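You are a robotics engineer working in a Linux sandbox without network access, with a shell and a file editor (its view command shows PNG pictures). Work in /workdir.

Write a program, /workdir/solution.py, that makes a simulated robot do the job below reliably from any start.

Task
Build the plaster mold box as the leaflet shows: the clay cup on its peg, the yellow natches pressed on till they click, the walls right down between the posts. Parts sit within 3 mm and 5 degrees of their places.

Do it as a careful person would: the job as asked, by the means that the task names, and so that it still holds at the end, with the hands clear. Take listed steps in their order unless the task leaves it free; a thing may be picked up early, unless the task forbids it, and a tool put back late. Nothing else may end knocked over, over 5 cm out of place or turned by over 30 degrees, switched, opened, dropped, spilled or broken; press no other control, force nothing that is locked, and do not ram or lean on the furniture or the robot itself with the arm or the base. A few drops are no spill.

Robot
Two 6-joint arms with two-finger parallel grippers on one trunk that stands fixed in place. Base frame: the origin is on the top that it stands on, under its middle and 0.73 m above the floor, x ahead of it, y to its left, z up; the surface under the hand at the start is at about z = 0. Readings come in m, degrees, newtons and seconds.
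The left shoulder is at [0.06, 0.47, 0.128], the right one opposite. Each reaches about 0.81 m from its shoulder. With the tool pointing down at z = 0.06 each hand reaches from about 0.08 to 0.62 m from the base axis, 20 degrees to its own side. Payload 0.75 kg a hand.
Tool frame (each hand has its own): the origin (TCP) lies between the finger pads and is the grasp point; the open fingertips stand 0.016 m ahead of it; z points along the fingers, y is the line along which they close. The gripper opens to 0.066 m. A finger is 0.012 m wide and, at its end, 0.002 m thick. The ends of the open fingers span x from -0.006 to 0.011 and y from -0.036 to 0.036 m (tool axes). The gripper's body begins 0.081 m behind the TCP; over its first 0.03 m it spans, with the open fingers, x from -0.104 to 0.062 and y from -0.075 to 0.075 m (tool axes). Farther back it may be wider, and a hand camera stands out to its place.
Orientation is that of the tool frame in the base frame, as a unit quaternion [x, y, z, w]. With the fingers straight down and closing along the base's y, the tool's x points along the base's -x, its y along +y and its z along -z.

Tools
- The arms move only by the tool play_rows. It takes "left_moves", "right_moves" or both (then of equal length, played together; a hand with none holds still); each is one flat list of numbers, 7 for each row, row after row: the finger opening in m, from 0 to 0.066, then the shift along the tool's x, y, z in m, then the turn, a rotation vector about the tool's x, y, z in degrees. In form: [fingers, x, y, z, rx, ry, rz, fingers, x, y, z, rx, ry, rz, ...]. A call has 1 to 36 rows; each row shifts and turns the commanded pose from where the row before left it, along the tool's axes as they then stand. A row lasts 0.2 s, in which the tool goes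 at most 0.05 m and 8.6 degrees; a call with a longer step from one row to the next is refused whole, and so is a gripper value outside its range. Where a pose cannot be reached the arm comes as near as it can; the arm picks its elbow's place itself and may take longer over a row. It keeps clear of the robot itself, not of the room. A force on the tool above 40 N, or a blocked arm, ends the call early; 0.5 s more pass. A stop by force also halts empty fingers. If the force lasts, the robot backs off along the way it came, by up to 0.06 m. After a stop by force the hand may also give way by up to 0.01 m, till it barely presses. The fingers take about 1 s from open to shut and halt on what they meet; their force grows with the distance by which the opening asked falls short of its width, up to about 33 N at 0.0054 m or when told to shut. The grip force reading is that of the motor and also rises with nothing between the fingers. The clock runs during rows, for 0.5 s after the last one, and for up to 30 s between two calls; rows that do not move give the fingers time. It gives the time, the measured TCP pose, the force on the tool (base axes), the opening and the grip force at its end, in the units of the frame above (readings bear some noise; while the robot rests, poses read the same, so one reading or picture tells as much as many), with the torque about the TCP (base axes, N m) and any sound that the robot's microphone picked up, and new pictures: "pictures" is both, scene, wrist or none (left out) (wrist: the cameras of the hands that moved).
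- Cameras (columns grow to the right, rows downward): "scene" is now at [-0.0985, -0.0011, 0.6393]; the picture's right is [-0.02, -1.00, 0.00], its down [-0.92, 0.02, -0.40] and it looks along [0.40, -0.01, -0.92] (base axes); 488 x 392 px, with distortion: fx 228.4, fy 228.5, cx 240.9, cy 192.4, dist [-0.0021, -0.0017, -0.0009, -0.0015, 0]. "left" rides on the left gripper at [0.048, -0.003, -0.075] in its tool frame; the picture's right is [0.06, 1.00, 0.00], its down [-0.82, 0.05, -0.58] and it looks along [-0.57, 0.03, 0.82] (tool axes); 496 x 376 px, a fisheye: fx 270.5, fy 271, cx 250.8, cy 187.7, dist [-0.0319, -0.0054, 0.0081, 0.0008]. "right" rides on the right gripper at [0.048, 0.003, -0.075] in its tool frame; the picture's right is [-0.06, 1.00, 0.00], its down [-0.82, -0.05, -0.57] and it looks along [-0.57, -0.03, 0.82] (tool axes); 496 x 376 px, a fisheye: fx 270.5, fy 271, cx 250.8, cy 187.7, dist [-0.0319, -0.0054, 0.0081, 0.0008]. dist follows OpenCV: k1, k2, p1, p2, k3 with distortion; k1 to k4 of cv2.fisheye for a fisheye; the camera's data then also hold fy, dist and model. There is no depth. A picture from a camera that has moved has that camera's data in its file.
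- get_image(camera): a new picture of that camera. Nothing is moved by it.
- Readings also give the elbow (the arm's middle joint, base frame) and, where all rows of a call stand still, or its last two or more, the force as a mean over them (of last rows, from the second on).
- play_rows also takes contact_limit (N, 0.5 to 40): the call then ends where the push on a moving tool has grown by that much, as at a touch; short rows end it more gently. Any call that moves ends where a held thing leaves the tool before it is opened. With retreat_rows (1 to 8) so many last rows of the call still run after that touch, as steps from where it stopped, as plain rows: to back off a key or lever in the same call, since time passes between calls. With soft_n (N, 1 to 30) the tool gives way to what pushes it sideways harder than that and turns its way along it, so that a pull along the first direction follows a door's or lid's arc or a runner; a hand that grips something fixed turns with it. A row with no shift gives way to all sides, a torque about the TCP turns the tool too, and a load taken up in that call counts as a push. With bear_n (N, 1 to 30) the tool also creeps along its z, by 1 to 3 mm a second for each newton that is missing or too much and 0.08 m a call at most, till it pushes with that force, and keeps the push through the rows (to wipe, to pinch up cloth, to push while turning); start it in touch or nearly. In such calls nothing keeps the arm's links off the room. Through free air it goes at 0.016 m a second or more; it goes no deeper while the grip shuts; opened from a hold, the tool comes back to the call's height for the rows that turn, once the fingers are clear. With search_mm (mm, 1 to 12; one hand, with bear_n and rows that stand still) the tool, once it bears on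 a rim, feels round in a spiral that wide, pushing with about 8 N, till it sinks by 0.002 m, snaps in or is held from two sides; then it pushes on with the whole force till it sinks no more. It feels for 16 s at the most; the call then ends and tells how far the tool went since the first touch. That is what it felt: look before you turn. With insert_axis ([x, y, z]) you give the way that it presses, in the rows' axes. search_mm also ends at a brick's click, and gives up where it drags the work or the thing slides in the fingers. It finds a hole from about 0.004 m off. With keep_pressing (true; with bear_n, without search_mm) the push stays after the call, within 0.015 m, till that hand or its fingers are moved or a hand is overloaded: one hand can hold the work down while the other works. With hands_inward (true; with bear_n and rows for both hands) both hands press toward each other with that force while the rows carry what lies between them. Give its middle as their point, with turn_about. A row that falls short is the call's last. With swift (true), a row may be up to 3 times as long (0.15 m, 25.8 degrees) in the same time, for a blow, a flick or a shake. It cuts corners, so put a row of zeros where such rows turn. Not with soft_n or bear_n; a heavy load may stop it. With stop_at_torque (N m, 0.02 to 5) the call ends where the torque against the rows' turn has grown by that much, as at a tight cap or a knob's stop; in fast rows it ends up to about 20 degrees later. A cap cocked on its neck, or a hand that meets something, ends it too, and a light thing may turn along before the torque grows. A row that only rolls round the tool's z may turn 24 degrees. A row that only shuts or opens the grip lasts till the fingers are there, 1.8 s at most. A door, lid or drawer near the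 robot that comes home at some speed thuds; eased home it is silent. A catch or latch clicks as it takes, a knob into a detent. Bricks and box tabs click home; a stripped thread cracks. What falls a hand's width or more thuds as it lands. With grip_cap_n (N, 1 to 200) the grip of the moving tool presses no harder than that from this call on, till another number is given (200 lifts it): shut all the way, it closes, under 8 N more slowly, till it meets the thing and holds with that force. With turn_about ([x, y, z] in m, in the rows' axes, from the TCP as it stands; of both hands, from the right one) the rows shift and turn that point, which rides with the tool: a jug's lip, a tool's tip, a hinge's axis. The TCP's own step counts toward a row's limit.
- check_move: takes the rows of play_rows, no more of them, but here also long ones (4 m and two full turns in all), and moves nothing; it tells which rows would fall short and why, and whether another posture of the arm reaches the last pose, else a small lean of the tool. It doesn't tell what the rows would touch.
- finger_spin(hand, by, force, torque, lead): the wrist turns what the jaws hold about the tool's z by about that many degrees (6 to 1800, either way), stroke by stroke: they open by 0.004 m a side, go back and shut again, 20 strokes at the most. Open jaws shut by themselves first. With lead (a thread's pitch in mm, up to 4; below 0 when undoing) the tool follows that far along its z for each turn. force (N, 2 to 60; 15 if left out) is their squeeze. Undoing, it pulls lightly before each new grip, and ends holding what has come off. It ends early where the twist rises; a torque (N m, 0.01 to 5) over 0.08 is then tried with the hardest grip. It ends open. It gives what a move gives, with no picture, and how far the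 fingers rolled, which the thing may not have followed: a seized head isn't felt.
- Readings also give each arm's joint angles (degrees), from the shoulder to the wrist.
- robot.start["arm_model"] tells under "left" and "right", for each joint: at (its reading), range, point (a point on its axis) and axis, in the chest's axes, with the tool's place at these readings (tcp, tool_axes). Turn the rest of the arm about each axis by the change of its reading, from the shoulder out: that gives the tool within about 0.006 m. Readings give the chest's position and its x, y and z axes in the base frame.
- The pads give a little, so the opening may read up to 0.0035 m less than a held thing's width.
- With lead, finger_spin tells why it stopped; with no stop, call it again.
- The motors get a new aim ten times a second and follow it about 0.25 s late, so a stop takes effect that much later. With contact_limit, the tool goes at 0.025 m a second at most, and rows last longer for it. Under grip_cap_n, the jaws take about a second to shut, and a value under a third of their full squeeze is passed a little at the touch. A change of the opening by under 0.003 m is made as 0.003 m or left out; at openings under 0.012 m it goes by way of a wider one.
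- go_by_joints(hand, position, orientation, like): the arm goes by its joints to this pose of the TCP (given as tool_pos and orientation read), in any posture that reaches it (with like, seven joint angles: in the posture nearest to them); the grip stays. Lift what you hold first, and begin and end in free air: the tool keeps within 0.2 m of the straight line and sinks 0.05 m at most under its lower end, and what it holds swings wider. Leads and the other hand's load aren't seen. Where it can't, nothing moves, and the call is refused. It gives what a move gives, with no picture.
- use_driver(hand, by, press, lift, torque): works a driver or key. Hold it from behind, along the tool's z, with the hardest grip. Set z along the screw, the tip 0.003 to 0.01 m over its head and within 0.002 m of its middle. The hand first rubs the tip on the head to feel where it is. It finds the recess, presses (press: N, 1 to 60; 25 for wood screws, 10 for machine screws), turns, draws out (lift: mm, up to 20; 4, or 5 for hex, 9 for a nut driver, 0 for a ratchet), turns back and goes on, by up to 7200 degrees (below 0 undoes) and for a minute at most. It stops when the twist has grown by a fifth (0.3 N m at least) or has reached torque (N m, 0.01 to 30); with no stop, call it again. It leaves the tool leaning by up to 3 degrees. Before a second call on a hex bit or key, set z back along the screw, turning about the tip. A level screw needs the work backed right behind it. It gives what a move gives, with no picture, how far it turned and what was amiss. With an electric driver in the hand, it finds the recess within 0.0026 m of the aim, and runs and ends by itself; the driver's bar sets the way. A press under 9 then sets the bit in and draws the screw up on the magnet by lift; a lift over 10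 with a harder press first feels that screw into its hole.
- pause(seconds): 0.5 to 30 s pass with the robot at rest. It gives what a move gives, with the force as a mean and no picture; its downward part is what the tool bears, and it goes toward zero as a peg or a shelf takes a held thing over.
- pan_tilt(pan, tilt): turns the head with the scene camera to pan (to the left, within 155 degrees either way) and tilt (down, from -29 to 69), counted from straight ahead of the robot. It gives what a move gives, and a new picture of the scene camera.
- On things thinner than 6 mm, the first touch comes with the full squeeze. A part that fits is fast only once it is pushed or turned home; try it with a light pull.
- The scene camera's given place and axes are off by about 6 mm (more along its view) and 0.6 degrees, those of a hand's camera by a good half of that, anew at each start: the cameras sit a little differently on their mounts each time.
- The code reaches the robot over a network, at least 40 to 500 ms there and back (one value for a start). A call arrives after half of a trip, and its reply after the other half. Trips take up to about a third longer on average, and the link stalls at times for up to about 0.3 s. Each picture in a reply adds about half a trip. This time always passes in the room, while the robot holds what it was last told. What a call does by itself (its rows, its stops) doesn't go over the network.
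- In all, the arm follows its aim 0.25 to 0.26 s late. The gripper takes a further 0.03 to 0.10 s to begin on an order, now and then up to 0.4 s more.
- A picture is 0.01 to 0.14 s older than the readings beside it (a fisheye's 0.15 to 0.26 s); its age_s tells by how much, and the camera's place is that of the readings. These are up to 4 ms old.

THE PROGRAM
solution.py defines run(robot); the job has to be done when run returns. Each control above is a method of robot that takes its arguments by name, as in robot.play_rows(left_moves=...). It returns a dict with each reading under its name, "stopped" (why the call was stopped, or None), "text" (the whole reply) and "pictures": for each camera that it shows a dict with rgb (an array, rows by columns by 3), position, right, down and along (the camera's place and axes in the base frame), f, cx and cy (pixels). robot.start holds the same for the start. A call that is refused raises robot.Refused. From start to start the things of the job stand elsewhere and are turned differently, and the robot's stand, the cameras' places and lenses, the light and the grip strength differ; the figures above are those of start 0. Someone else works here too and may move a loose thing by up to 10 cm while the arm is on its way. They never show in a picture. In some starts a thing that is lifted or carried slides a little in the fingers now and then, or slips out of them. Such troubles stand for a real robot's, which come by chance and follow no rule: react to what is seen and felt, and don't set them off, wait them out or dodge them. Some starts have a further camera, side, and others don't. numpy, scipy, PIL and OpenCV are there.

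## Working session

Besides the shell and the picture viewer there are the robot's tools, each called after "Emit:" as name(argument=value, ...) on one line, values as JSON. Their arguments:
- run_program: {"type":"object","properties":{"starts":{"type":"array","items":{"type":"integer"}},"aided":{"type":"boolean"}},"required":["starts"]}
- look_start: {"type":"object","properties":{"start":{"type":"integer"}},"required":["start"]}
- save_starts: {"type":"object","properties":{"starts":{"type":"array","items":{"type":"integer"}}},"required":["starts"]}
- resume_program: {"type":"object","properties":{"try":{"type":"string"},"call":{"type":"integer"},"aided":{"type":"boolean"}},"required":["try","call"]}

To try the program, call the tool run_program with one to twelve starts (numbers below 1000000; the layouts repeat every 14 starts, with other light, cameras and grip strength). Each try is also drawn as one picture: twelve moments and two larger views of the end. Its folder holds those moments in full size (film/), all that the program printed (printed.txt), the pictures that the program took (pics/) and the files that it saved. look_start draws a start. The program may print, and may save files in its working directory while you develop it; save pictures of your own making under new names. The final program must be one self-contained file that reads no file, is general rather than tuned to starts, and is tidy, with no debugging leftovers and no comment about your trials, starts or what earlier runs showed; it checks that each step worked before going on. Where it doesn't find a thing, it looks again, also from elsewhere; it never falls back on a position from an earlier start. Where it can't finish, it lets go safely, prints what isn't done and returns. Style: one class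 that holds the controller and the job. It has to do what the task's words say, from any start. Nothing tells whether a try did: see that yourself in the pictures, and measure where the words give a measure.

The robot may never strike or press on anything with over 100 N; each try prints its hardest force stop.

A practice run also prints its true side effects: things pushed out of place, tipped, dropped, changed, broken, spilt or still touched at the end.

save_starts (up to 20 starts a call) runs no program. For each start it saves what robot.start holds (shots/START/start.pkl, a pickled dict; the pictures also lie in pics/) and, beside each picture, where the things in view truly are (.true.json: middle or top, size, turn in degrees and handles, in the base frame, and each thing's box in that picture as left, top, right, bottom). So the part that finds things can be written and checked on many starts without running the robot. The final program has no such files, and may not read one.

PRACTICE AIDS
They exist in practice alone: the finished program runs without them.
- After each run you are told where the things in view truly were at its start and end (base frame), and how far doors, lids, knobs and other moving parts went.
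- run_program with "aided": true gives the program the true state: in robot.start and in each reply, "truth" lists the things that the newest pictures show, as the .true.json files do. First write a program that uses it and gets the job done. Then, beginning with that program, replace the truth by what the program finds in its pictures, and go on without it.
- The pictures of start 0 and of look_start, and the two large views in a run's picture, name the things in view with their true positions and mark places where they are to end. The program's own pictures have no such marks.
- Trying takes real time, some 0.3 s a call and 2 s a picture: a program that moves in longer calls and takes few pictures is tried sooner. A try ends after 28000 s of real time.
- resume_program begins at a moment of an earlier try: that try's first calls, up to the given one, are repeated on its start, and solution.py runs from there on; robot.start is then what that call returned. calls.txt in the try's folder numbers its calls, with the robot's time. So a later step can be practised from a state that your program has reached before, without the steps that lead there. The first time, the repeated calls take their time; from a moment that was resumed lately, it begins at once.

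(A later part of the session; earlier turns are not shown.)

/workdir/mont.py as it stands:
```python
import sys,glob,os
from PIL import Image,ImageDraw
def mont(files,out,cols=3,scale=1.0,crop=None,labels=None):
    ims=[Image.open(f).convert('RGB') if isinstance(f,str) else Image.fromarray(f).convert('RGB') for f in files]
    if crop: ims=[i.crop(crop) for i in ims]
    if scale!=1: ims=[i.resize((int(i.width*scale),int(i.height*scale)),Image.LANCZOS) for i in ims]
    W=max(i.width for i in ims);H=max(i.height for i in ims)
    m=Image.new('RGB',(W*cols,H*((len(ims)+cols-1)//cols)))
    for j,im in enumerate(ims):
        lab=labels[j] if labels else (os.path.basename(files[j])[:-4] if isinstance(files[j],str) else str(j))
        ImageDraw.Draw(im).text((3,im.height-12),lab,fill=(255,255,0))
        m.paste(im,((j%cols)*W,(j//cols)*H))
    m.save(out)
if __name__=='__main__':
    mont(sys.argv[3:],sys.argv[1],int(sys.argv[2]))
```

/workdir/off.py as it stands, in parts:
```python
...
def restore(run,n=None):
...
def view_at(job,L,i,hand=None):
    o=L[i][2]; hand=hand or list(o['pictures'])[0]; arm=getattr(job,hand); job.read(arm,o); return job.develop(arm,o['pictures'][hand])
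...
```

Emit:
run_program(starts=[16,17,20,21,23,26,27,28,29,30,31,32], aided=true)

```text
start 16: the program ran to its end; ended at 898 s after 376 calls; force stops 0; side effects: none; picture: runs/019_start16/film.png
truly, at the start (base frame, m): clay cup model middle [0.056, 0.183, 0.027], turned -79.0 degrees; corner post middle [0.219, 0.119, 0.049], turned -69.0 degrees; corner post middle [0.265, 0.149, 0.049], turned -76.0 degrees; corner post middle [0.268, 0.269, 0.049], turned -88.0 degrees; corner post middle [0.21, 0.362, 0.049], turned -97.0 degrees; cottle wall middle [0.194, -0.18, 0.05], turned 1.0 degrees; cottle wall middle [0.195, -0.226, 0.05], turned 1.0 degrees; cottle wall middle [0.196, -0.272, 0.05], turned 1.0 degrees; cottle wall middle [0.196, -0.318, 0.05], turned 1.0 degrees; yellow natch middle [0.205, 0.218, 0.01], turned 111.0 degrees; yellow natch middle [0.133, 0.258, 0.01], turned 105.0 degrees; mold box leaflet middle [0.408, -0.083, 0.133], turned -91.0 degrees; mold board middle [0.174, -0.017, 0.02], turned -90.0 degrees; wall rack middle [0.195, -0.249, 0.012], turned -89.0 degrees; kit box leaflet middle [0.648, 0.033, 0.133], turned 90.0 degrees
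truly, at the end (base frame, m): clay cup model middle [0.174, -0.018, 0.055], turned -61.0 degrees; corner post middle [0.104, -0.087, 0.059], turned -179.0 degrees; corner post middle [0.104, 0.054, 0.059], turned -180.0 degrees; corner post middle [0.244, 0.054, 0.059], turned -180.0 degrees; corner post middle [0.244, -0.086, 0.059], turned 180.0 degrees; cottle wall middle [0.173, -0.086, 0.066], turned 0.0 degrees; cottle wall middle [0.104, -0.016, 0.066], turned 90.0 degrees; cottle wall middle [0.244, -0.016, 0.066], turned 90.0 degrees; cottle wall middle [0.173, 0.054, 0.066], turned 180.0 degrees; yellow natch middle [0.21, 0.019, 0.038], turned -116.0 degrees; yellow natch middle [0.138, 0.019, 0.038], turned 18.0 degrees; yellow natch middle [0.21, -0.053, 0.038], turned 136.0 degrees; wall rack middle [0.195, -0.248, 0.012], turned -90.0 degrees; mold box leaflet middle [0.408, -0.083, 0.133], turned -91.0 degrees; mold board middle [0.174, -0.017, 0.02], turned -90.0 degrees; totem leaflet middle [0.275, -0.751, 0.133], turned 0.0 degrees

start 17: the program ran to its end; ended at 911 s after 355 calls; force stops 0; side effects: none; picture: runs/019_start17/film.png
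truly, at the start (base frame, m): clay cup model middle [0.006, 0.148, 0.027], turned -65.0 degrees; corner post middle [0.254, 0.15, 0.049], turned -59.0 degrees; corner post middle [0.201, 0.142, 0.049], turned -55.0 degrees; corner post middle [0.247, 0.33, 0.049], turned -91.0 degrees; corner post middle [0.33, 0.337, 0.049], turned -84.0 degrees; cottle wall middle [0.089, -0.189, 0.05], turned 10.0 degrees; cottle wall middle [0.097, -0.235, 0.05], turned 10.0 degrees; cottle wall middle [0.105, -0.28, 0.05], turned 10.0 degrees; cottle wall middle [0.113, -0.325, 0.05], turned 10.0 degrees; yellow natch middle [0.027, 0.213, 0.01], turned 81.0 degrees; yellow natch middle [0.044, 0.298, 0.01], turned 59.0 degrees; yellow natch middle [0.195, 0.426, 0.01], turned 103.0 degrees; totem leaflet middle [0.275, -0.751, 0.133], turned 0.0 degrees; glaze jar middle [0.645, -0.72, 0.053], turned 14.0 degrees; wall rack middle [0.101, -0.257, 0.012], turned -80.0 degrees; mold box leaflet middle [0.417, 0.012, 0.133], turned -94.0 degrees
truly, at the end (base frame, m): clay cup model middle [0.174, -0.016, 0.055], turned -5.0 degrees; corner post middle [0.104, -0.087, 0.059], turned 1.0 degrees; corner post middle [0.244, 0.053, 0.059], turned -90.0 degrees; corner post middle [0.244, -0.087, 0.059], turned 180.0 degrees; corner post middle [0.104, 0.053, 0.059], turned 180.0 degrees; cottle wall middle [0.174, 0.053, 0.066], turned -180.0 degrees; cottle wall middle [0.244, -0.017, 0.066], turned 90.0 degrees; cottle wall middle [0.104, -0.017, 0.066], turned 90.0 degrees; cottle wall middle [0.174, -0.086, 0.066], turned 180.0 degrees; yellow natch middle [0.21, -0.053, 0.038], turned 145.0 degrees; yellow natch middle [0.21, 0.019, 0.038], turned -166.0 degrees;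 yellow natch middle [0.138, 0.019, 0.038], turned -91.0 degrees; wall rack middle [0.101, -0.257, 0.012], turned -80.0 degrees; mold board middle [0.174, -0.017, 0.02], turned -90.0 degrees; mold box leaflet middle [0.417, 0.012, 0.133], turned -94.0 degrees; totem leaflet middle [0.275, -0.751, 0.133], turned 0.0 degrees

start 20: the program ran to its end; ended at 844 s after 300 calls; force stops 0; side effects: none; picture: runs/019_start20/film.png
truly, at the start (base frame, m): clay cup model middle [0.07, 0.225, 0.027], turned -112.0 degrees; corner post middle [0.154, 0.172, 0.049], turned -122.0 degrees; corner post middle [0.229, 0.257, 0.049], turned -124.0 degrees; corner post middle [0.209, 0.393, 0.049], turned -107.0 degrees; corner post middle [0.36, 0.312, 0.049], turned -85.0 degrees; cottle wall middle [0.155, -0.22, 0.05], turned 16.0 degrees; cottle wall middle [0.168, -0.265, 0.05], turned 16.0 degrees; cottle wall middle [0.181, -0.309, 0.05], turned 16.0 degrees; cottle wall middle [0.194, -0.353, 0.05], turned 16.0 degrees; yellow natch middle [-0.004, 0.32, 0.01], turned 91.0 degrees; yellow natch middle [-0.006, 0.362, 0.01], turned 92.0 degrees; yellow natch middle [0.172, 0.342, 0.01], turned 122.0 degrees; totem leaflet middle [0.275, -0.701, 0.133], turned 0.0 degrees; wall rack middle [0.175, -0.287, 0.012], turned -74.0 degrees; glaze jar middle [0.645, -0.67, 0.053], turned 14.0 degrees; glaze jar middle [0.76, -0.655, 0.053], turned 0.0 degrees
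truly, at the end (base frame, m): clay cup model middle [0.175, 0.033, 0.055], turned -97.0 degrees; corner post middle [0.244, 0.103, 0.059], turned -179.0 degrees; corner post middle [0.244, -0.037, 0.059], turned 179.0 degrees; corner post middle [0.104, -0.037, 0.059], turned -90.0 degrees; corner post middle [0.104, 0.103, 0.059], turned 90.0 degrees; cottle wall middle [0.244, 0.034, 0.066], turned 90.0 degrees; cottle wall middle [0.174, 0.103, 0.066], turned 179.0 degrees; cottle wall middle [0.174, -0.036, 0.066], turned 0.0 degrees; cottle wall middle [0.104, 0.033, 0.066], turned 90.0 degrees; yellow natch middle [0.21, -0.003, 0.038], turned 167.0 degrees; yellow natch middle [0.138, 0.069, 0.038], turned 16.0 degrees; yellow natch middle [0.21, 0.069, 0.038], turned 92.0 degrees; wall rack middle [0.175, -0.286, 0.012], turned -74.0 degrees; totem leaflet middle [0.275, -0.701, 0.133], turned 0.0 degrees; mold board middle [0.174, 0.033, 0.02], turned -90.0 degrees; mold box leaflet middle [0.439, -0.033, 0.133], turned -90.0 degrees

start 21: the program ran to its end; ended at 441 s after 182 calls; force stops 0; side effects: none; picture: runs/019_start21/film.png
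truly, at the start (base frame, m): clay cup model middle [0.013, 0.114, 0.027], turned -115.0 degrees; corner post middle [0.19, 0.125, 0.049], turned -66.0 degrees; corner post middle [0.278, 0.267, 0.049], turned -124.0 degrees; corner post middle [0.124, 0.307, 0.049], turned -105.0 degrees; corner post middle [0.332, 0.306, 0.049], turned -51.0 degrees; cottle wall middle [0.182, -0.2, 0.05], turned -11.0 degrees; cottle wall middle [0.173, -0.245, 0.05], turned -11.0 degrees; cottle wall middle [0.164, -0.29, 0.05], turned -11.0 degrees; cottle wall middle [0.155, -0.335, 0.05], turned -11.0 degrees; yellow natch middle [0.126, 0.152, 0.01], turned 99.0 degrees; yellow natch middle [0.076, 0.337, 0.01], turned 123.0 degrees; yellow natch middle [0.029, 0.273, 0.01], turned 126.0 degrees; totem leaflet middle [0.275, -0.751, 0.133], turned 0.0 degrees; wall rack middle [0.168, -0.267, 0.012], turned -101.0 degrees; glaze jar middle [0.645, -0.72, 0.053], turned 14.0 degrees; mold box leaflet middle [0.431, -0.106, 0.133], turned -90.0 degrees
truly, at the end (base frame, m): clay cup model middle [0.174, -0.017, 0.055], turned 49.0 degrees; corner post middle [0.19, 0.125, 0.049], turned -66.0 degrees; corner post middle [0.278, 0.267, 0.049], turned -124.0 degrees; corner post middle [0.124, 0.307, 0.049], turned -105.0 degrees; corner post middle [0.332, 0.306, 0.049], turned -51.0 degrees; cottle wall middle [0.182, -0.2, 0.05], turned -11.0 degrees; cottle wall middle [0.173, -0.245, 0.05], turned -11.0 degrees; cottle wall middle [0.164, -0.29, 0.05], turned -11.0 degrees; cottle wall middle [0.155, -0.335, 0.05], turned -11.0 degrees; yellow natch middle [0.21, 0.019, 0.038], turned -150.0 degrees; yellow natch middle [0.076, 0.337, 0.01], turned 123.0 degrees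; yellow natch middle [0.21, -0.053, 0.038], turned -180.0 degrees; wall rack middle [0.168, -0.267, 0.012], turned -101.0 degrees; mold board middle [0.174, -0.017, 0.02], turned -90.0 degrees; mold box leaflet middle [0.431, -0.106, 0.133], turned -90.0 degrees; totem leaflet middle [0.275, -0.751, 0.133], turned 0.0 degrees
                      ~~~~~~~^^^^^^
  File "solution.py", line 1294, in mount
    raise Trouble(f"the {goal.name} could not be put in place")
<run_path>.Trouble: the natch 3 could not be put in place

start 23: the program ran to its end; ended at 814 s after 327 calls; force stops 0; side effects: none; picture: runs/019_start23/film.png
truly, at the start (base frame, m): clay cup model middle [0.142, 0.244, 0.027], turned -82.0 degrees; corner post middle [0.155, 0.125, 0.049], turned -89.0 degrees; corner post middle [0.368, 0.153, 0.049], turned -108.0 degrees; corner post middle [0.244, 0.332, 0.049], turned -89.0 degrees; corner post middle [0.347, 0.253, 0.049], turned -66.0 degrees; cottle wall middle [0.239, -0.221, 0.05], turned -3.0 degrees; cottle wall middle [0.236, -0.267, 0.05], turned -3.0 degrees; cottle wall middle [0.234, -0.313, 0.05], turned -3.0 degrees; cottle wall middle [0.231, -0.359, 0.05], turned -3.0 degrees; yellow natch middle [0.015, 0.292, 0.01], turned 114.0 degrees; yellow natch middle [0.181, 0.362, 0.01], turned 83.0 degrees; yellow natch middle [0.124, 0.35, 0.01], turned 113.0 degrees; wall rack middle [0.235, -0.29, 0.012], turned -93.0 degrees; totem leaflet middle [0.275, -0.751, 0.133], turned 0.0 degrees; mold box leaflet middle [0.432, -0.146, 0.133], turned -89.0 degrees; glaze jar middle [0.645, -0.72, 0.053], turned 14.0 degrees
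truly, at the end (base frame, m): clay cup model middle [0.174, -0.016, 0.055], turned -97.0 degrees; corner post middle [0.244, -0.086, 0.059], turned -90.0 degrees; corner post middle [0.104, 0.054, 0.059], turned 180.0 degrees; corner post middle [0.244, 0.053, 0.059], turned 180.0 degrees; corner post middle [0.104, -0.087, 0.059], turned -89.0 degrees; cottle wall middle [0.174, -0.086, 0.066], turned 0.0 degrees; cottle wall middle [0.103, -0.017, 0.066], turned 90.0 degrees; cottle wall middle [0.243, -0.017, 0.066], turned 90.0 degrees; cottle wall middle [0.173, 0.054, 0.066], turned 180.0 degrees; yellow natch middle [0.21, -0.053, 0.038], turned 177.0 degrees; yellow natch middle [0.21, 0.019, 0.038], turned 175.0 degrees; yellow natch middle [0.138, 0.019, 0.038], turned -39.0 degrees; wall rack middle [0.235, -0.29, 0.012], turned -93.0 degrees; mold box leaflet middle [0.432, -0.146, 0.133], turned -89.0 degrees; mold board middle [0.174, -0.017, 0.02], turned -90.0 degrees; totem leaflet middle [0.275, -0.751, 0.133], turned 0.0 degrees

start 26: the program ran to its end; ended at 780 s after 280 calls; force stops 0; side effects: mold wall1 is still touched; picture: runs/019_start26/film.png
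truly, at the start (base frame, m): clay cup model middle [0.13, 0.201, 0.027], turned -102.0 degrees; corner post middle [0.25, 0.209, 0.049], turned -114.0 degrees; corner post middle [0.241, 0.26, 0.049], turned -114.0 degrees; corner post middle [0.213, 0.348, 0.049], turned -96.0 degrees; corner post middle [0.32, 0.43, 0.049], turned -68.0 degrees; cottle wall middle [0.192, -0.214, 0.05], turned -37.0 degrees; cottle wall middle [0.165, -0.251, 0.05], turned -37.0 degrees; cottle wall middle [0.137, -0.287, 0.05], turned -37.0 degrees; cottle wall middle [0.109, -0.324, 0.05], turned -37.0 degrees; yellow natch middle [0.021, 0.199, 0.01], turned 93.0 degrees; yellow natch middle [0.154, 0.345, 0.01], turned 102.0 degrees; yellow natch middle [-0.02, 0.334, 0.01], turned 123.0 degrees; totem leaflet middle [0.275, -0.701, 0.133], turned 0.0 degrees; glaze jar middle [0.645, -0.67, 0.053], turned 14.0 degrees; wall rack middle [0.151, -0.269, 0.012], turned -127.0 degrees; glaze jar middle [0.76, -0.655, 0.053], turned 0.0 degrees
truly, at the end (base frame, m): clay cup model middle [0.173, 0.033, 0.055], turned -102.0 degrees; corner post middle [0.104, 0.103, 0.059], turned -91.0 degrees; corner post middle [0.244, 0.103, 0.059], turned -90.0 degrees; corner post middle [0.104, -0.037, 0.059], turned 0.0 degrees; corner post middle [0.244, -0.037, 0.059], turned 179.0 degrees; cottle wall middle [0.174, 0.103, 0.066], turned -180.0 degrees; cottle wall middle [0.164, -0.25, 0.052], turned -37.0 degrees; cottle wall middle [0.137, -0.288, 0.05], turned -37.0 degrees; cottle wall middle [0.109, -0.324, 0.05], turned -37.0 degrees; yellow natch middle [0.21, 0.069, 0.038], turned -120.0 degrees; yellow natch middle [0.138, 0.069, 0.038], turned 1.0 degrees; yellow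 natch middle [0.21, -0.003, 0.038], turned -161.0 degrees; wall rack middle [0.151, -0.269, 0.012], turned -127.0 degrees; mold board middle [0.174, 0.033, 0.02], turned -90.0 degrees; mold box leaflet middle [0.411, 0.106, 0.133], turned -90.0 degrees
~~^^^^^^^^^^^^^
  File "solution.py", line 1059, in measure_hold
    raise Trouble(f"the {kind.name} is not to be made out in the hand")
<run_path>.Trouble: the wall is not to be made out in the hand

start 27: the program ran to its end; ended at 776 s after 313 calls; force stops 0; side effects: none; picture: runs/019_start27/film.png
truly, at the start (base frame, m): clay cup model middle [-0.001, 0.115, 0.027], turned -79.0 degrees; corner post middle [0.215, 0.138, 0.049], turned -79.0 degrees; corner post middle [0.232, 0.232, 0.049], turned -101.0 degrees; corner post middle [0.295, 0.184, 0.049], turned -73.0 degrees; corner post middle [0.225, 0.318, 0.049], turned -109.0 degrees; cottle wall middle [0.184, -0.212, 0.05], turned 4.0 degrees; cottle wall middle [0.187, -0.258, 0.05], turned 4.0 degrees; cottle wall middle [0.19, -0.303, 0.05], turned 4.0 degrees; cottle wall middle [0.193, -0.349, 0.05], turned 4.0 degrees; yellow natch middle [0.134, 0.234, 0.01], turned 122.0 degrees; yellow natch middle [0.161, 0.297, 0.01], turned 53.0 degrees; yellow natch middle [0.074, 0.336, 0.01], turned 70.0 degrees; mold box leaflet middle [0.42, -0.131, 0.133], turned -90.0 degrees; mold board middle [0.174, -0.017, 0.02], turned -90.0 degrees; wall rack middle [0.189, -0.28, 0.012], turned -86.0 degrees; kit box leaflet middle [0.648, 0.033, 0.133], turned 90.0 degrees
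truly, at the end (base frame, m): clay cup model middle [0.174, -0.015, 0.055], turned 146.0 degrees; corner post middle [0.245, -0.085, 0.059], turned -89.0 degrees; corner post middle [0.244, 0.055, 0.059], turned -179.0 degrees; corner post middle [0.104, 0.054, 0.059], turned -89.0 degrees; corner post middle [0.105, -0.086, 0.059], turned -179.0 degrees; cottle wall middle [0.176, -0.085, 0.066], turned 1.0 degrees; cottle wall middle [0.104, -0.015, 0.066], turned 91.0 degrees; cottle wall middle [0.245, -0.014, 0.066], turned 91.0 degrees; cottle wall middle [0.173, 0.055, 0.066], turned -179.0 degrees; yellow natch middle [0.211, -0.051, 0.038], turned 137.0 degrees; yellow natch middle [0.21, 0.021, 0.038], turned 119.0 degrees; yellow natch middle [0.138, 0.02, 0.038], turned -44.0 degrees; wall rack middle [0.189, -0.28, 0.012], turned -86.0 degrees; mold box leaflet middle [0.42, -0.131, 0.133], turned -90.0 degrees; mold board middle [0.175, -0.016, 0.02], turned -89.0 degrees; totem leaflet middle [0.275, -0.751, 0.133], turned 0.0 degrees

start 28: the program ran to its end; ended at 593 s after 237 calls; force stops 0; side effects: mold wall2 is still touched; picture: runs/019_start28/film.png
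truly, at the start (base frame, m): clay cup model middle [0.124, 0.169, 0.027], turned -74.0 degrees; corner post middle [0.254, 0.139, 0.049], turned -51.0 degrees; corner post middle [0.203, 0.127, 0.049], turned -87.0 degrees; corner post middle [0.243, 0.249, 0.049], turned -60.0 degrees; corner post middle [0.204, 0.299, 0.049], turned -111.0 degrees; cottle wall middle [0.148, -0.192, 0.05], turned 0.0 degrees; cottle wall middle [0.148, -0.238, 0.05], turned 0.0 degrees; cottle wall middle [0.148, -0.284, 0.05], turned 0.0 degrees; cottle wall middle [0.148, -0.33, 0.05], turned 0.0 degrees; yellow natch middle [0.148, 0.236, 0.01], turned 90.0 degrees; yellow natch middle [0.08, 0.313, 0.01], turned 88.0 degrees; totem leaflet middle [0.275, -0.751, 0.133], turned 0.0 degrees; wall rack middle [0.148, -0.261, 0.012], turned -90.0 degrees; glaze jar middle [0.645, -0.72, 0.053], turned 14.0 degrees; mold box leaflet middle [0.396, -0.089, 0.133], turned -88.0 degrees
truly, at the end (base frame, m): clay cup model middle [0.174, -0.016, 0.055], turned -74.0 degrees; corner post middle [0.104, 0.053, 0.059], turned -90.0 degrees; corner post middle [0.244, 0.053, 0.059], turned -180.0 degrees; corner post middle [0.104, -0.087, 0.059], turned -90.0 degrees; corner post middle [0.244, -0.087, 0.059], turned -180.0 degrees; cottle wall middle [0.148, -0.192, 0.05], turned 0.0 degrees; cottle wall middle [0.148, -0.238, 0.05], turned 0.0 degrees; cottle wall middle [0.244, -0.018, 0.164], turned 90.0 degrees; cottle wall middle [0.148, -0.33, 0.05], turned 0.0 degrees; yellow natch middle [0.21, -0.053, 0.038], turned 126.0 degrees; yellow natch middle [0.138, 0.019, 0.038], turned -30.0 degrees; yellow natch middle [0.21, 0.019, 0.038], turned -137.0 degrees; mold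 board middle [0.174, -0.017, 0.02], turned -90.0 degrees; mold box leaflet middle [0.396, -0.089, 0.133], turned -88.0 degrees; wall rack middle [0.148, -0.261, 0.012], turned -90.0 degrees; kit box leaflet middle [0.648, 0.033, 0.133], turned 90.0 degrees
~~^^^^^^^^^^^^^
  File "solution.py", line 1059, in measure_hold
    raise Trouble(f"the {kind.name} is not to be made out in the hand")
<run_path>.Trouble: the wall is not to be made out in the hand

start 29: the program ran to its end; ended at 834 s after 341 calls; force stops 0; side effects: none; picture: runs/019_start29/film.png
truly, at the start (base frame, m): clay cup model middle [0.022, 0.157, 0.027], turned -123.0 degrees; corner post middle [0.166, 0.209, 0.049], turned -115.0 degrees; corner post middle [0.246, 0.132, 0.049], turned -102.0 degrees; corner post middle [0.17, 0.257, 0.049], turned -79.0 degrees; corner post middle [0.317, 0.283, 0.049], turned -105.0 degrees; cottle wall middle [0.146, -0.193, 0.05], turned 2.0 degrees; cottle wall middle [0.147, -0.239, 0.05], turned 2.0 degrees; cottle wall middle [0.149, -0.285, 0.05], turned 2.0 degrees; cottle wall middle [0.151, -0.331, 0.05], turned 2.0 degrees; yellow natch middle [0.137, 0.147, 0.01], turned 116.0 degrees; yellow natch middle [0.16, 0.34, 0.01], turned 102.0 degrees; yellow natch middle [-0.003, 0.361, 0.01], turned 96.0 degrees; mold box leaflet middle [0.41, -0.146, 0.133], turned -97.0 degrees; mold board middle [0.174, -0.017, 0.02], turned -90.0 degrees; wall rack middle [0.148, -0.262, 0.012], turned -88.0 degrees; kit box leaflet middle [0.648, 0.033, 0.133], turned 90.0 degrees
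truly, at the end (base frame, m): clay cup model middle [0.174, -0.016, 0.055], turned -121.0 degrees; corner post middle [0.104, -0.087, 0.059], turned 180.0 degrees; corner post middle [0.244, 0.053, 0.059], turned -90.0 degrees; corner post middle [0.244, -0.087, 0.059], turned -90.0 degrees; corner post middle [0.104, 0.053, 0.059], turned -90.0 degrees; cottle wall middle [0.174, 0.052, 0.066], turned -180.0 degrees; cottle wall middle [0.104, -0.017, 0.066], turned 90.0 degrees; cottle wall middle [0.243, -0.018, 0.066], turned 90.0 degrees; cottle wall middle [0.173, -0.088, 0.066], turned 180.0 degrees; yellow natch middle [0.21, -0.053, 0.038], turned 149.0 degrees; yellow natch middle [0.138, 0.019, 0.038], turned 9.0 degrees; wall rack middle [0.148, -0.262, 0.012], turned -88.0 degrees; mold box leaflet middle [0.41, -0.146, 0.133], turned -97.0 degrees; mold board middle [0.174, -0.017, 0.02], turned -90.0 degrees; totem leaflet middle [0.275, -0.751, 0.133], turned 0.0 degrees

start 30: the program ran to its end; ended at 845 s after 331 calls; force stops 0; side effects: none; picture: runs/019_start30/film.png
truly, at the start (base frame, m): clay cup model middle [0.056, 0.183, 0.027], turned -79.0 degrees; corner post middle [0.219, 0.119, 0.049], turned -69.0 degrees; corner post middle [0.265, 0.149, 0.049], turned -76.0 degrees; corner post middle [0.268, 0.269, 0.049], turned -88.0 degrees; corner post middle [0.21, 0.362, 0.049], turned -97.0 degrees; cottle wall middle [0.194, -0.18, 0.05], turned 1.0 degrees; cottle wall middle [0.195, -0.226, 0.05], turned 1.0 degrees; cottle wall middle [0.195, -0.272, 0.05], turned 1.0 degrees; cottle wall middle [0.196, -0.318, 0.05], turned 1.0 degrees; yellow natch middle [0.205, 0.218, 0.01], turned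 111.0 degrees; yellow natch middle [0.133, 0.258, 0.01], turned 105.0 degrees; totem leaflet middle [0.275, -0.751, 0.133], turned 0.0 degrees; wall rack middle [0.195, -0.249, 0.012], turned -89.0 degrees; glaze jar middle [0.645, -0.72, 0.053], turned 14.0 degrees; mold box leaflet middle [0.408, -0.083, 0.133], turned -91.0 degrees
truly, at the end (base frame, m): clay cup model middle [0.174, -0.018, 0.055], turned -64.0 degrees; corner post middle [0.104, -0.087, 0.059], turned 180.0 degrees; corner post middle [0.104, 0.053, 0.059], turned 180.0 degrees; corner post middle [0.244, 0.053, 0.059], turned -91.0 degrees; corner post middle [0.244, -0.087, 0.059], turned 180.0 degrees; cottle wall middle [0.244, -0.017, 0.066], turned 90.0 degrees; cottle wall middle [0.174, 0.054, 0.066], turned 180.0 degrees; cottle wall middle [0.173, -0.087, 0.066], turned 0.0 degrees; cottle wall middle [0.104, -0.017, 0.066], turned 90.0 degrees; yellow natch middle [0.21, 0.019, 0.038], turned -119.0 degrees; yellow natch middle [0.138, 0.019, 0.038], turned 18.0 degrees; yellow natch middle [0.21, -0.053, 0.038], turned 135.0 degrees; wall rack middle [0.195, -0.249, 0.012], turned -89.0 degrees; mold box leaflet middle [0.408, -0.083, 0.133], turned -91.0 degrees; mold board middle [0.174, -0.017, 0.02], turned -90.0 degrees; totem leaflet middle [0.275, -0.751, 0.133], turned 0.0 degrees

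start 31: the program ran to its end; ended at 800 s after 314 calls; force stops 0; side effects: none; picture: runs/019_start31/film.png
truly, at the start (base frame, m): clay cup model middle [0.006, 0.148, 0.027], turned -65.0 degrees; corner post middle [0.254, 0.15, 0.049], turned -59.0 degrees; corner post middle [0.201, 0.142, 0.049], turned -55.0 degrees; corner post middle [0.247, 0.33, 0.049], turned -91.0 degrees; corner post middle [0.33, 0.337, 0.049], turned -84.0 degrees; cottle wall middle [0.089, -0.189, 0.05], turned 10.0 degrees; cottle wall middle [0.097, -0.235, 0.05], turned 10.0 degrees; cottle wall middle [0.105, -0.28, 0.05], turned 10.0 degrees; cottle wall middle [0.113, -0.325, 0.05], turned 10.0 degrees; yellow natch middle [0.027, 0.213, 0.01], turned 81.0 degrees; yellow natch middle [0.044, 0.298, 0.01], turned 59.0 degrees; yellow natch middle [0.195, 0.426, 0.01], turned 103.0 degrees; totem leaflet middle [0.275, -0.751, 0.133], turned 0.0 degrees; glaze jar middle [0.645, -0.72, 0.053], turned 14.0 degrees; wall rack middle [0.101, -0.257, 0.012], turned -80.0 degrees
truly, at the end (base frame, m): clay cup model middle [0.174, -0.016, 0.055], turned -5.0 degrees; corner post middle [0.104, -0.086, 0.059], turned 0.0 degrees; corner post middle [0.244, 0.053, 0.059], turned -90.0 degrees; corner post middle [0.244, -0.087, 0.059], turned 179.0 degrees; corner post middle [0.104, 0.054, 0.059], turned -180.0 degrees; cottle wall middle [0.174, -0.086, 0.066], turned 0.0 degrees; cottle wall middle [0.104, -0.016, 0.066], turned 90.0 degrees; cottle wall middle [0.174, 0.053, 0.066], turned 179.0 degrees; cottle wall middle [0.244, -0.016, 0.066], turned -90.0 degrees; yellow natch middle [0.21, -0.053, 0.038], turned 148.0 degrees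; yellow natch middle [0.21, 0.019, 0.038], turned -166.0 degrees; yellow natch middle [0.138, 0.019, 0.038], turned -92.0 degrees; wall rack middle [0.101, -0.257, 0.012], turned -80.0 degrees; mold board middle [0.174, -0.017, 0.02], turned -90.0 degrees; mold box leaflet middle [0.417, 0.012, 0.133], turned -94.0 degrees; totem leaflet middle [0.275, -0.751, 0.133], turned 0.0 degrees

start 32: the program ran to its end; ended at 814 s after 342 calls; force stops 0; side effects: none; picture: runs/019_start32/film.png
truly, at the start (base frame, m): clay cup model middle [0.055, 0.137, 0.027], turned -109.0 degrees; corner post middle [0.179, 0.212, 0.049], turned -65.0 degrees; corner post middle [0.205, 0.152, 0.049], turned -81.0 degrees; corner post middle [0.116, 0.306, 0.049], turned -104.0 degrees; corner post middle [0.246, 0.282, 0.049], turned -65.0 degrees; cottle wall middle [0.187, -0.224, 0.05], turned 31.0 degrees; cottle wall middle [0.211, -0.263, 0.05], turned 31.0 degrees; cottle wall middle [0.234, -0.303, 0.05], turned 31.0 degrees; cottle wall middle [0.258, -0.342, 0.05], turned 31.0 degrees; yellow natch middle [0.031, 0.297, 0.01], turned 59.0 degrees; yellow natch middle [0.024, 0.218, 0.01], turned 62.0 degrees; yellow natch middle [-0.022, 0.32, 0.01], turned 73.0 degrees; wall rack middle [0.222, -0.283, 0.012], turned -59.0 degrees; totem leaflet middle [0.275, -0.751, 0.133], turned 0.0 degrees; glaze jar middle [0.645, -0.72, 0.053], turned 14.0 degrees; mold box leaflet middle [0.441, -0.067, 0.133], turned -90.0 degrees
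truly, at the end (base frame, m): clay cup model middle [0.174, -0.017, 0.055], turned -109.0 degrees; corner post middle [0.244, -0.087, 0.059], turned -90.0 degrees; corner post middle [0.104, -0.087, 0.059], turned -90.0 degrees; corner post middle [0.104, 0.053, 0.059], turned -90.0 degrees; corner post middle [0.244, 0.053, 0.059], turned -90.0 degrees; cottle wall middle [0.244, -0.016, 0.066], turned 90.0 degrees; cottle wall middle [0.173, 0.053, 0.066], turned -179.0 degrees; cottle wall middle [0.104, -0.017, 0.066], turned 90.0 degrees; cottle wall middle [0.174, -0.086, 0.066], turned 0.0 degrees; yellow natch middle [0.138, 0.019, 0.038], turned -45.0 degrees; yellow natch middle [0.21, 0.019, 0.038], turned -148.0 degrees; yellow natch middle [0.21, -0.053, 0.038], turned 149.0 degrees; wall rack middle [0.222, -0.283, 0.012], turned -59.0 degrees; mold box leaflet middle [0.441, -0.067, 0.133], turned -90.0 degrees; mold board middle [0.174, -0.017, 0.02], turned -90.0 degrees; totem leaflet middle [0.275, -0.751, 0.133], turned 0.0 degrees
```

```bash
cd /workdir && cat > rep.sh <<'E'
for d in runs/$1_start*; do echo == ${d#*_} $(tail -1 $d/dev.txt | cut -c1-80) $(grep -c "PICK" $d/dev.txt) picks; grep -E "TROUBLE|SLID|LOST|SITS.*False" $d/dev.txt | cut -c1-130 | head -${2:-8}; done
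E
bash rep.sh 019
```

```text
== start16 END 893.0 14 picks
40    hold SLID [ 0.3  0.  -3.3 -0.  -0.7  0. ] q 0.88 w 0.049 at   [57, 184, 146, -76.0, 0]
171    hold SLID [ 4.1  0.7 -0.   0.6 -3.2  0.1] q 0.98 w 0.0235 at [ 2.9  0.9  9.8 -0.  -2.9  0.2]  [104, -85, 69, -179.0, 2]
271 TROUBLE Trouble('the wall is no longer where it was') []
286    hold SLID [ 0.6  0.2  3.2 -0.1 -0.6 -0.1] q 0.90 w 0.005 at   [244, -17, 66, 90.0, 0]
287    hold SLID [-0.9  0.2 -2.6 -0.   0.9  0.1] q 0.91 w 0.005 at   [244, -17, 158, 91.0, 0]
== start17 END 905.9 15 picks
130    hold SLID [ 0.2  0.  -3.   0.1  0.5 -0.3] q 0.94* w 0.0235 at   [241, -87, 170, 180.0, 1]
162    hold SLID [ 2.3  0.3  0.1  0.3 -2.6  0.2] q 0.92 w 0.0235 at [ 0.5 -0.3  8.4 -0.1 -2.6  0.3]  [104, -85, 68, 0.0, 3]
243 TROUBLE Trouble('the wall is no longer where it was') []
251 TROUBLE Trouble('the wall is no longer where it was') []
319    hold SLID [-1.8 -0.2 -1.4 -0.   3.  -0.1] q 1.00 w 0.0051 at   [104, -17, 162, 90.0, 3]
== start20 END 837.9 13 picks
118    hold SLID [-0.1 -0.1 -2.6 -0.1  0.5 -0.3] q 0.81* w 0.0235 at   [244, -37, 173, 180.0, 0]
123    hold SLID [ 2.6  0.1  0.   0.2 -2.2 -0.2] q 0.90 w 0.0235 at [ 1.5 -0.6  8.5 -0.3 -2.2 -0.1]  [243, -36, 68, -180.0, 1]
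== start21 4 picks
110 TROUBLE Trouble('the left arm was stopped on its way') ["left hand out of reach, approached as far as the arm can: row 1 (row 
126 TROUBLE Trouble('no natch is found that the left hand can take') ["left hand would fall short: row 9, 10, 11 (row 9: the arm w
140 TROUBLE Trouble('no natch is found that the left hand can take') ["left hand would fall short: row 9, 10, 11 (row 9: the arm w
154 TROUBLE Trouble('no natch is found that the left hand can take') ["left hand would fall short: row 9, 10, 11 (row 9: the arm w
168 TROUBLE Trouble('no natch is found that the left hand can take') ["left hand would fall short: row 9, 10, 11 (row 9: the arm w
182 TROUBLE Trouble('no natch is found that the left hand can take') ["left hand would fall short: row 9, 10, 11 (row 9: the arm w
== start23 END 809.4 13 picks
157    hold SLID [ 3.   0.5 -0.1  0.4 -2.   0.1] q 0.96 w 0.0234 at [ 2.8 -0.   8.9 -0.  -2.2  0.2]  [104, -86, 68, -90.0, 1]
== start26 11 picks
100    hold SLID [ 0.  -0.1 -3.1  0.   0.   0. ] q 0.95 w 0.0205 at   [153, 345, 133, 102.0, 0]
128    hold SLID [ 2.6  0.3  0.1  0.4 -2.7  0.1] q 0.92* w 0.0236 at [ 1.2 -0.4  7.   0.1 -2.2  0.1]  [243, -35, 66, -180.0, 2]
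153    hold SLID [ 3.1 -0.2  0.1 -0.4 -3.1 -0.1] q 0.96 w 0.0236 at [ 0.4  1.3  7.1 -0.  -2.7  0.1]  [102, -36, 66, 0.0, 3]
185    hold SLID [ -0.1   1.5 -25.    1.1  -0.2   0.1] q 1.00* w 0.0236 at   [252, 208, 149, -113.0, 1]
195    hold SLID [ 2.4  0.9 -0.1  0.6 -1.7  0.2] q 0.98 w 0.0236 at [ 0.6 -0.5  7.2  0.3 -1.2  0.1]  [103, 104, 67, -90.0, 1]
272    HOLD LOST w 0.0049 [] [243, 33, 149, -90.0, 0]
272 TROUBLE Trouble('the wall is not to be made out in the hand') []
280    HOLD LOST w 0.0049 [] [164, -250, 52, -37.0, 0]
== start27 END 770.8 13 picks
== start28 10 picks
237    HOLD LOST w 0.0048 [] [244, -18, 164, 90.0, 0]
237 TROUBLE Trouble('the wall is not to be made out in the hand') []
237    HOLD LOST w 0.0048 [] [244, -18, 164, 90.0, 0]
== start29 END 828.7 13 picks
52    hold SLID [ 0.  -0.  -3.4  0.  -0.1  0. ] q 0.90 w 0.0496 at [-0.8  0.4 11.8  0.  -0.1  0.1]  [174, -16, 67, -121.0, 1]
148    hold SLID [-0.1 -0.1 -2.7 -0.2  0.  -0. ] q 0.94 w 0.0235 at   [165, 208, 171, -116.0, 0]
201    hold SLID [-0.3  0.  -2.7  0.   0.  -0.1] q 0.98* w 0.0235 at [ 2.9  2.1 21.5  6.8 -7.  -0.1]  [100, 57, 80, -90.0, 10]
307 SITS near wall False [-0.2 -0.4  3.6 -0.4  1.3 -0.2] q 0.78 s 1.48 [104, -17, 66, 90.0, 0]
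307 TROUBLE Trouble('the near wall does not sit right') []
== start30 END 839.6 13 picks
175    hold SLID [-15.2  -0.   -4.6   0.1  18.9  -0. ] q 0.69* w 0.0235 at   [266, 268, 173, -88.0, 0]
181    hold SLID [ 12.3  -0.    8.4  -0.  -17.8  -0.1] q 0.88* w 0.0235 at [ 13.4  -0.7  60.8  -7.1 -24.6   1.1]  [236, 58, 115, -
193    hold SLID [ 2.8 -0.8 -0.  -0.9 -3.   0. ] q 0.85 w 0.0235 at [ 1.1  0.7  7.9 -0.6 -2.4  0.5]  [242, 54, 67, -90.0, 2]
== start31 END 795.1 13 picks
== start32 END 809.2 13 picks
```

```bash
cd /workdir; for s in 26 28; do sed -n '/PICK right wall/,$p' runs/019_start$s/dev.txt | grep -B7 -m1 "LOST" | cut -c1-140; done; grep -B3 -m1 "271 TR" runs/019_start16/dev.txt| cut -c1-140;  grep -B3  "TROUBLE" runs/019_start17/dev.txt| cut -c1-140; cat > t36.py <<'E'
from off import *
from mont import mont
ims=[];labs=[]
for run,I in (('019_start26',(271,272,280)),('019_start28',(236,237)),('019_start16',(271,)),('019_start17',(243,251)),('019_start30',(173,174,175,181))):
    job,L=restore(run,I[-1])
    for i in I:
        while not L[i][2]['pictures']: i-=1
        v=view_at(job,L,i); ims.append(v.image.astype(np.uint8)); labs.append(f'{run} {i}')
mont(ims,'v/a.png',4,0.8,labels=labs)
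E
python3 t36.py
```

```text
260    recheck [ 0.   0.  -0.1] q 0.87 s 1.00
262    carried 2 [ 0.8  0.  -0.  -0.   0.1  0.3]
263    hold [-0.   0.2  0.8 -0.   0.   0.1] q 1.00 w 0.0049 at   [164, -251, 50, -37.0, 0]
264    hold [-0.2 -0.1  0.1  0.   0.4 -0. ] q 0.88* w 0.0049 at   [165, -251, 162, -37.0, 0]
266    hold [ 0.2 -0.  -0.2  0.  -0.2  0. ] q 0.96* w 0.0049 at   [247, 32, 161, -90.0, 0]
266      board [-0.9 -0.3  0.2 -0.   0.   0.1] q 0.98 s 0.30
271    carried 5 [-0.2  0.7  0.1  0.1 -0.   0. ]
272    HOLD LOST w 0.0049 [] [243, 33, 149, -90.0, 0]
228      board [ 0.1 -0.1  0.3 -0.   0.  -0.1] q 0.93 s 0.66
228 SITS far wall True [ 0.   0.4 -1.7  0.1 -0.4  0.2] q 0.98 s 1.47 [244, -18, 66, 90.0, 0]
230 PICK left wall [243. -17.  28. -90.] pitch -0 h 36 t 498.8
232    recheck [ 0.  0. -0.] q 1.00 s 0.77
233    recheck [ 0.  -0.2  0. ] q 0.98 s 0.77
235    carried 2 [-0.2  0.8  0.5  0.  -0.  -0.1]
236    hold [-0.   0.8  1.3 -0.2 -0.3  0.1] q 1.00 w 0.0048 at   [244, -18, 66, 90.0, 0]
237    HOLD LOST w 0.0048 [] [244, -18, 164, 90.0, 0]
266 SITS far wall True [-0.  -0.  -1.5  0.3  0.3  0.3] q 0.92 s 1.50 [244, -17, 66, 90.0, 0]
268 PICK left wall [245. -16.  28. -89.] pitch -0 h 36 t 579.6
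270    recheck [-0.   0.4  0.3] q 0.85 s 0.77
271 TROUBLE Trouble('the wall is no longer where it was') []
239      board [-0.1  0.1  0.2 -0.   0.1 -0.1] q 0.92 s 0.55
239 SITS far wall True [ 0.  -0.3 -0.9  0.1 -0.4  0.1] q 0.82 s 1.47 [244, -17, 66, 90.0, 0]
241 PICK left wall [244. -16.  28. -90.] pitch -0 h 36 t 547.7
243 TROUBLE Trouble('the wall is no longer where it was') []
--
247      board [-0.   0.   0.2 -0.   0.1  0. ] q 0.95 s 0.87
247 SITS far wall True [-0.  -0.7  0.3 -0.2  0.2 -0.1] q 0.98 s 1.53 [244, -17, 66, 90.0, 0]
249 PICK left wall [244. -16.  28. -90.] pitch -0 h 36 t 634.8
251 TROUBLE Trouble('the wall is no longer where it was') []
```

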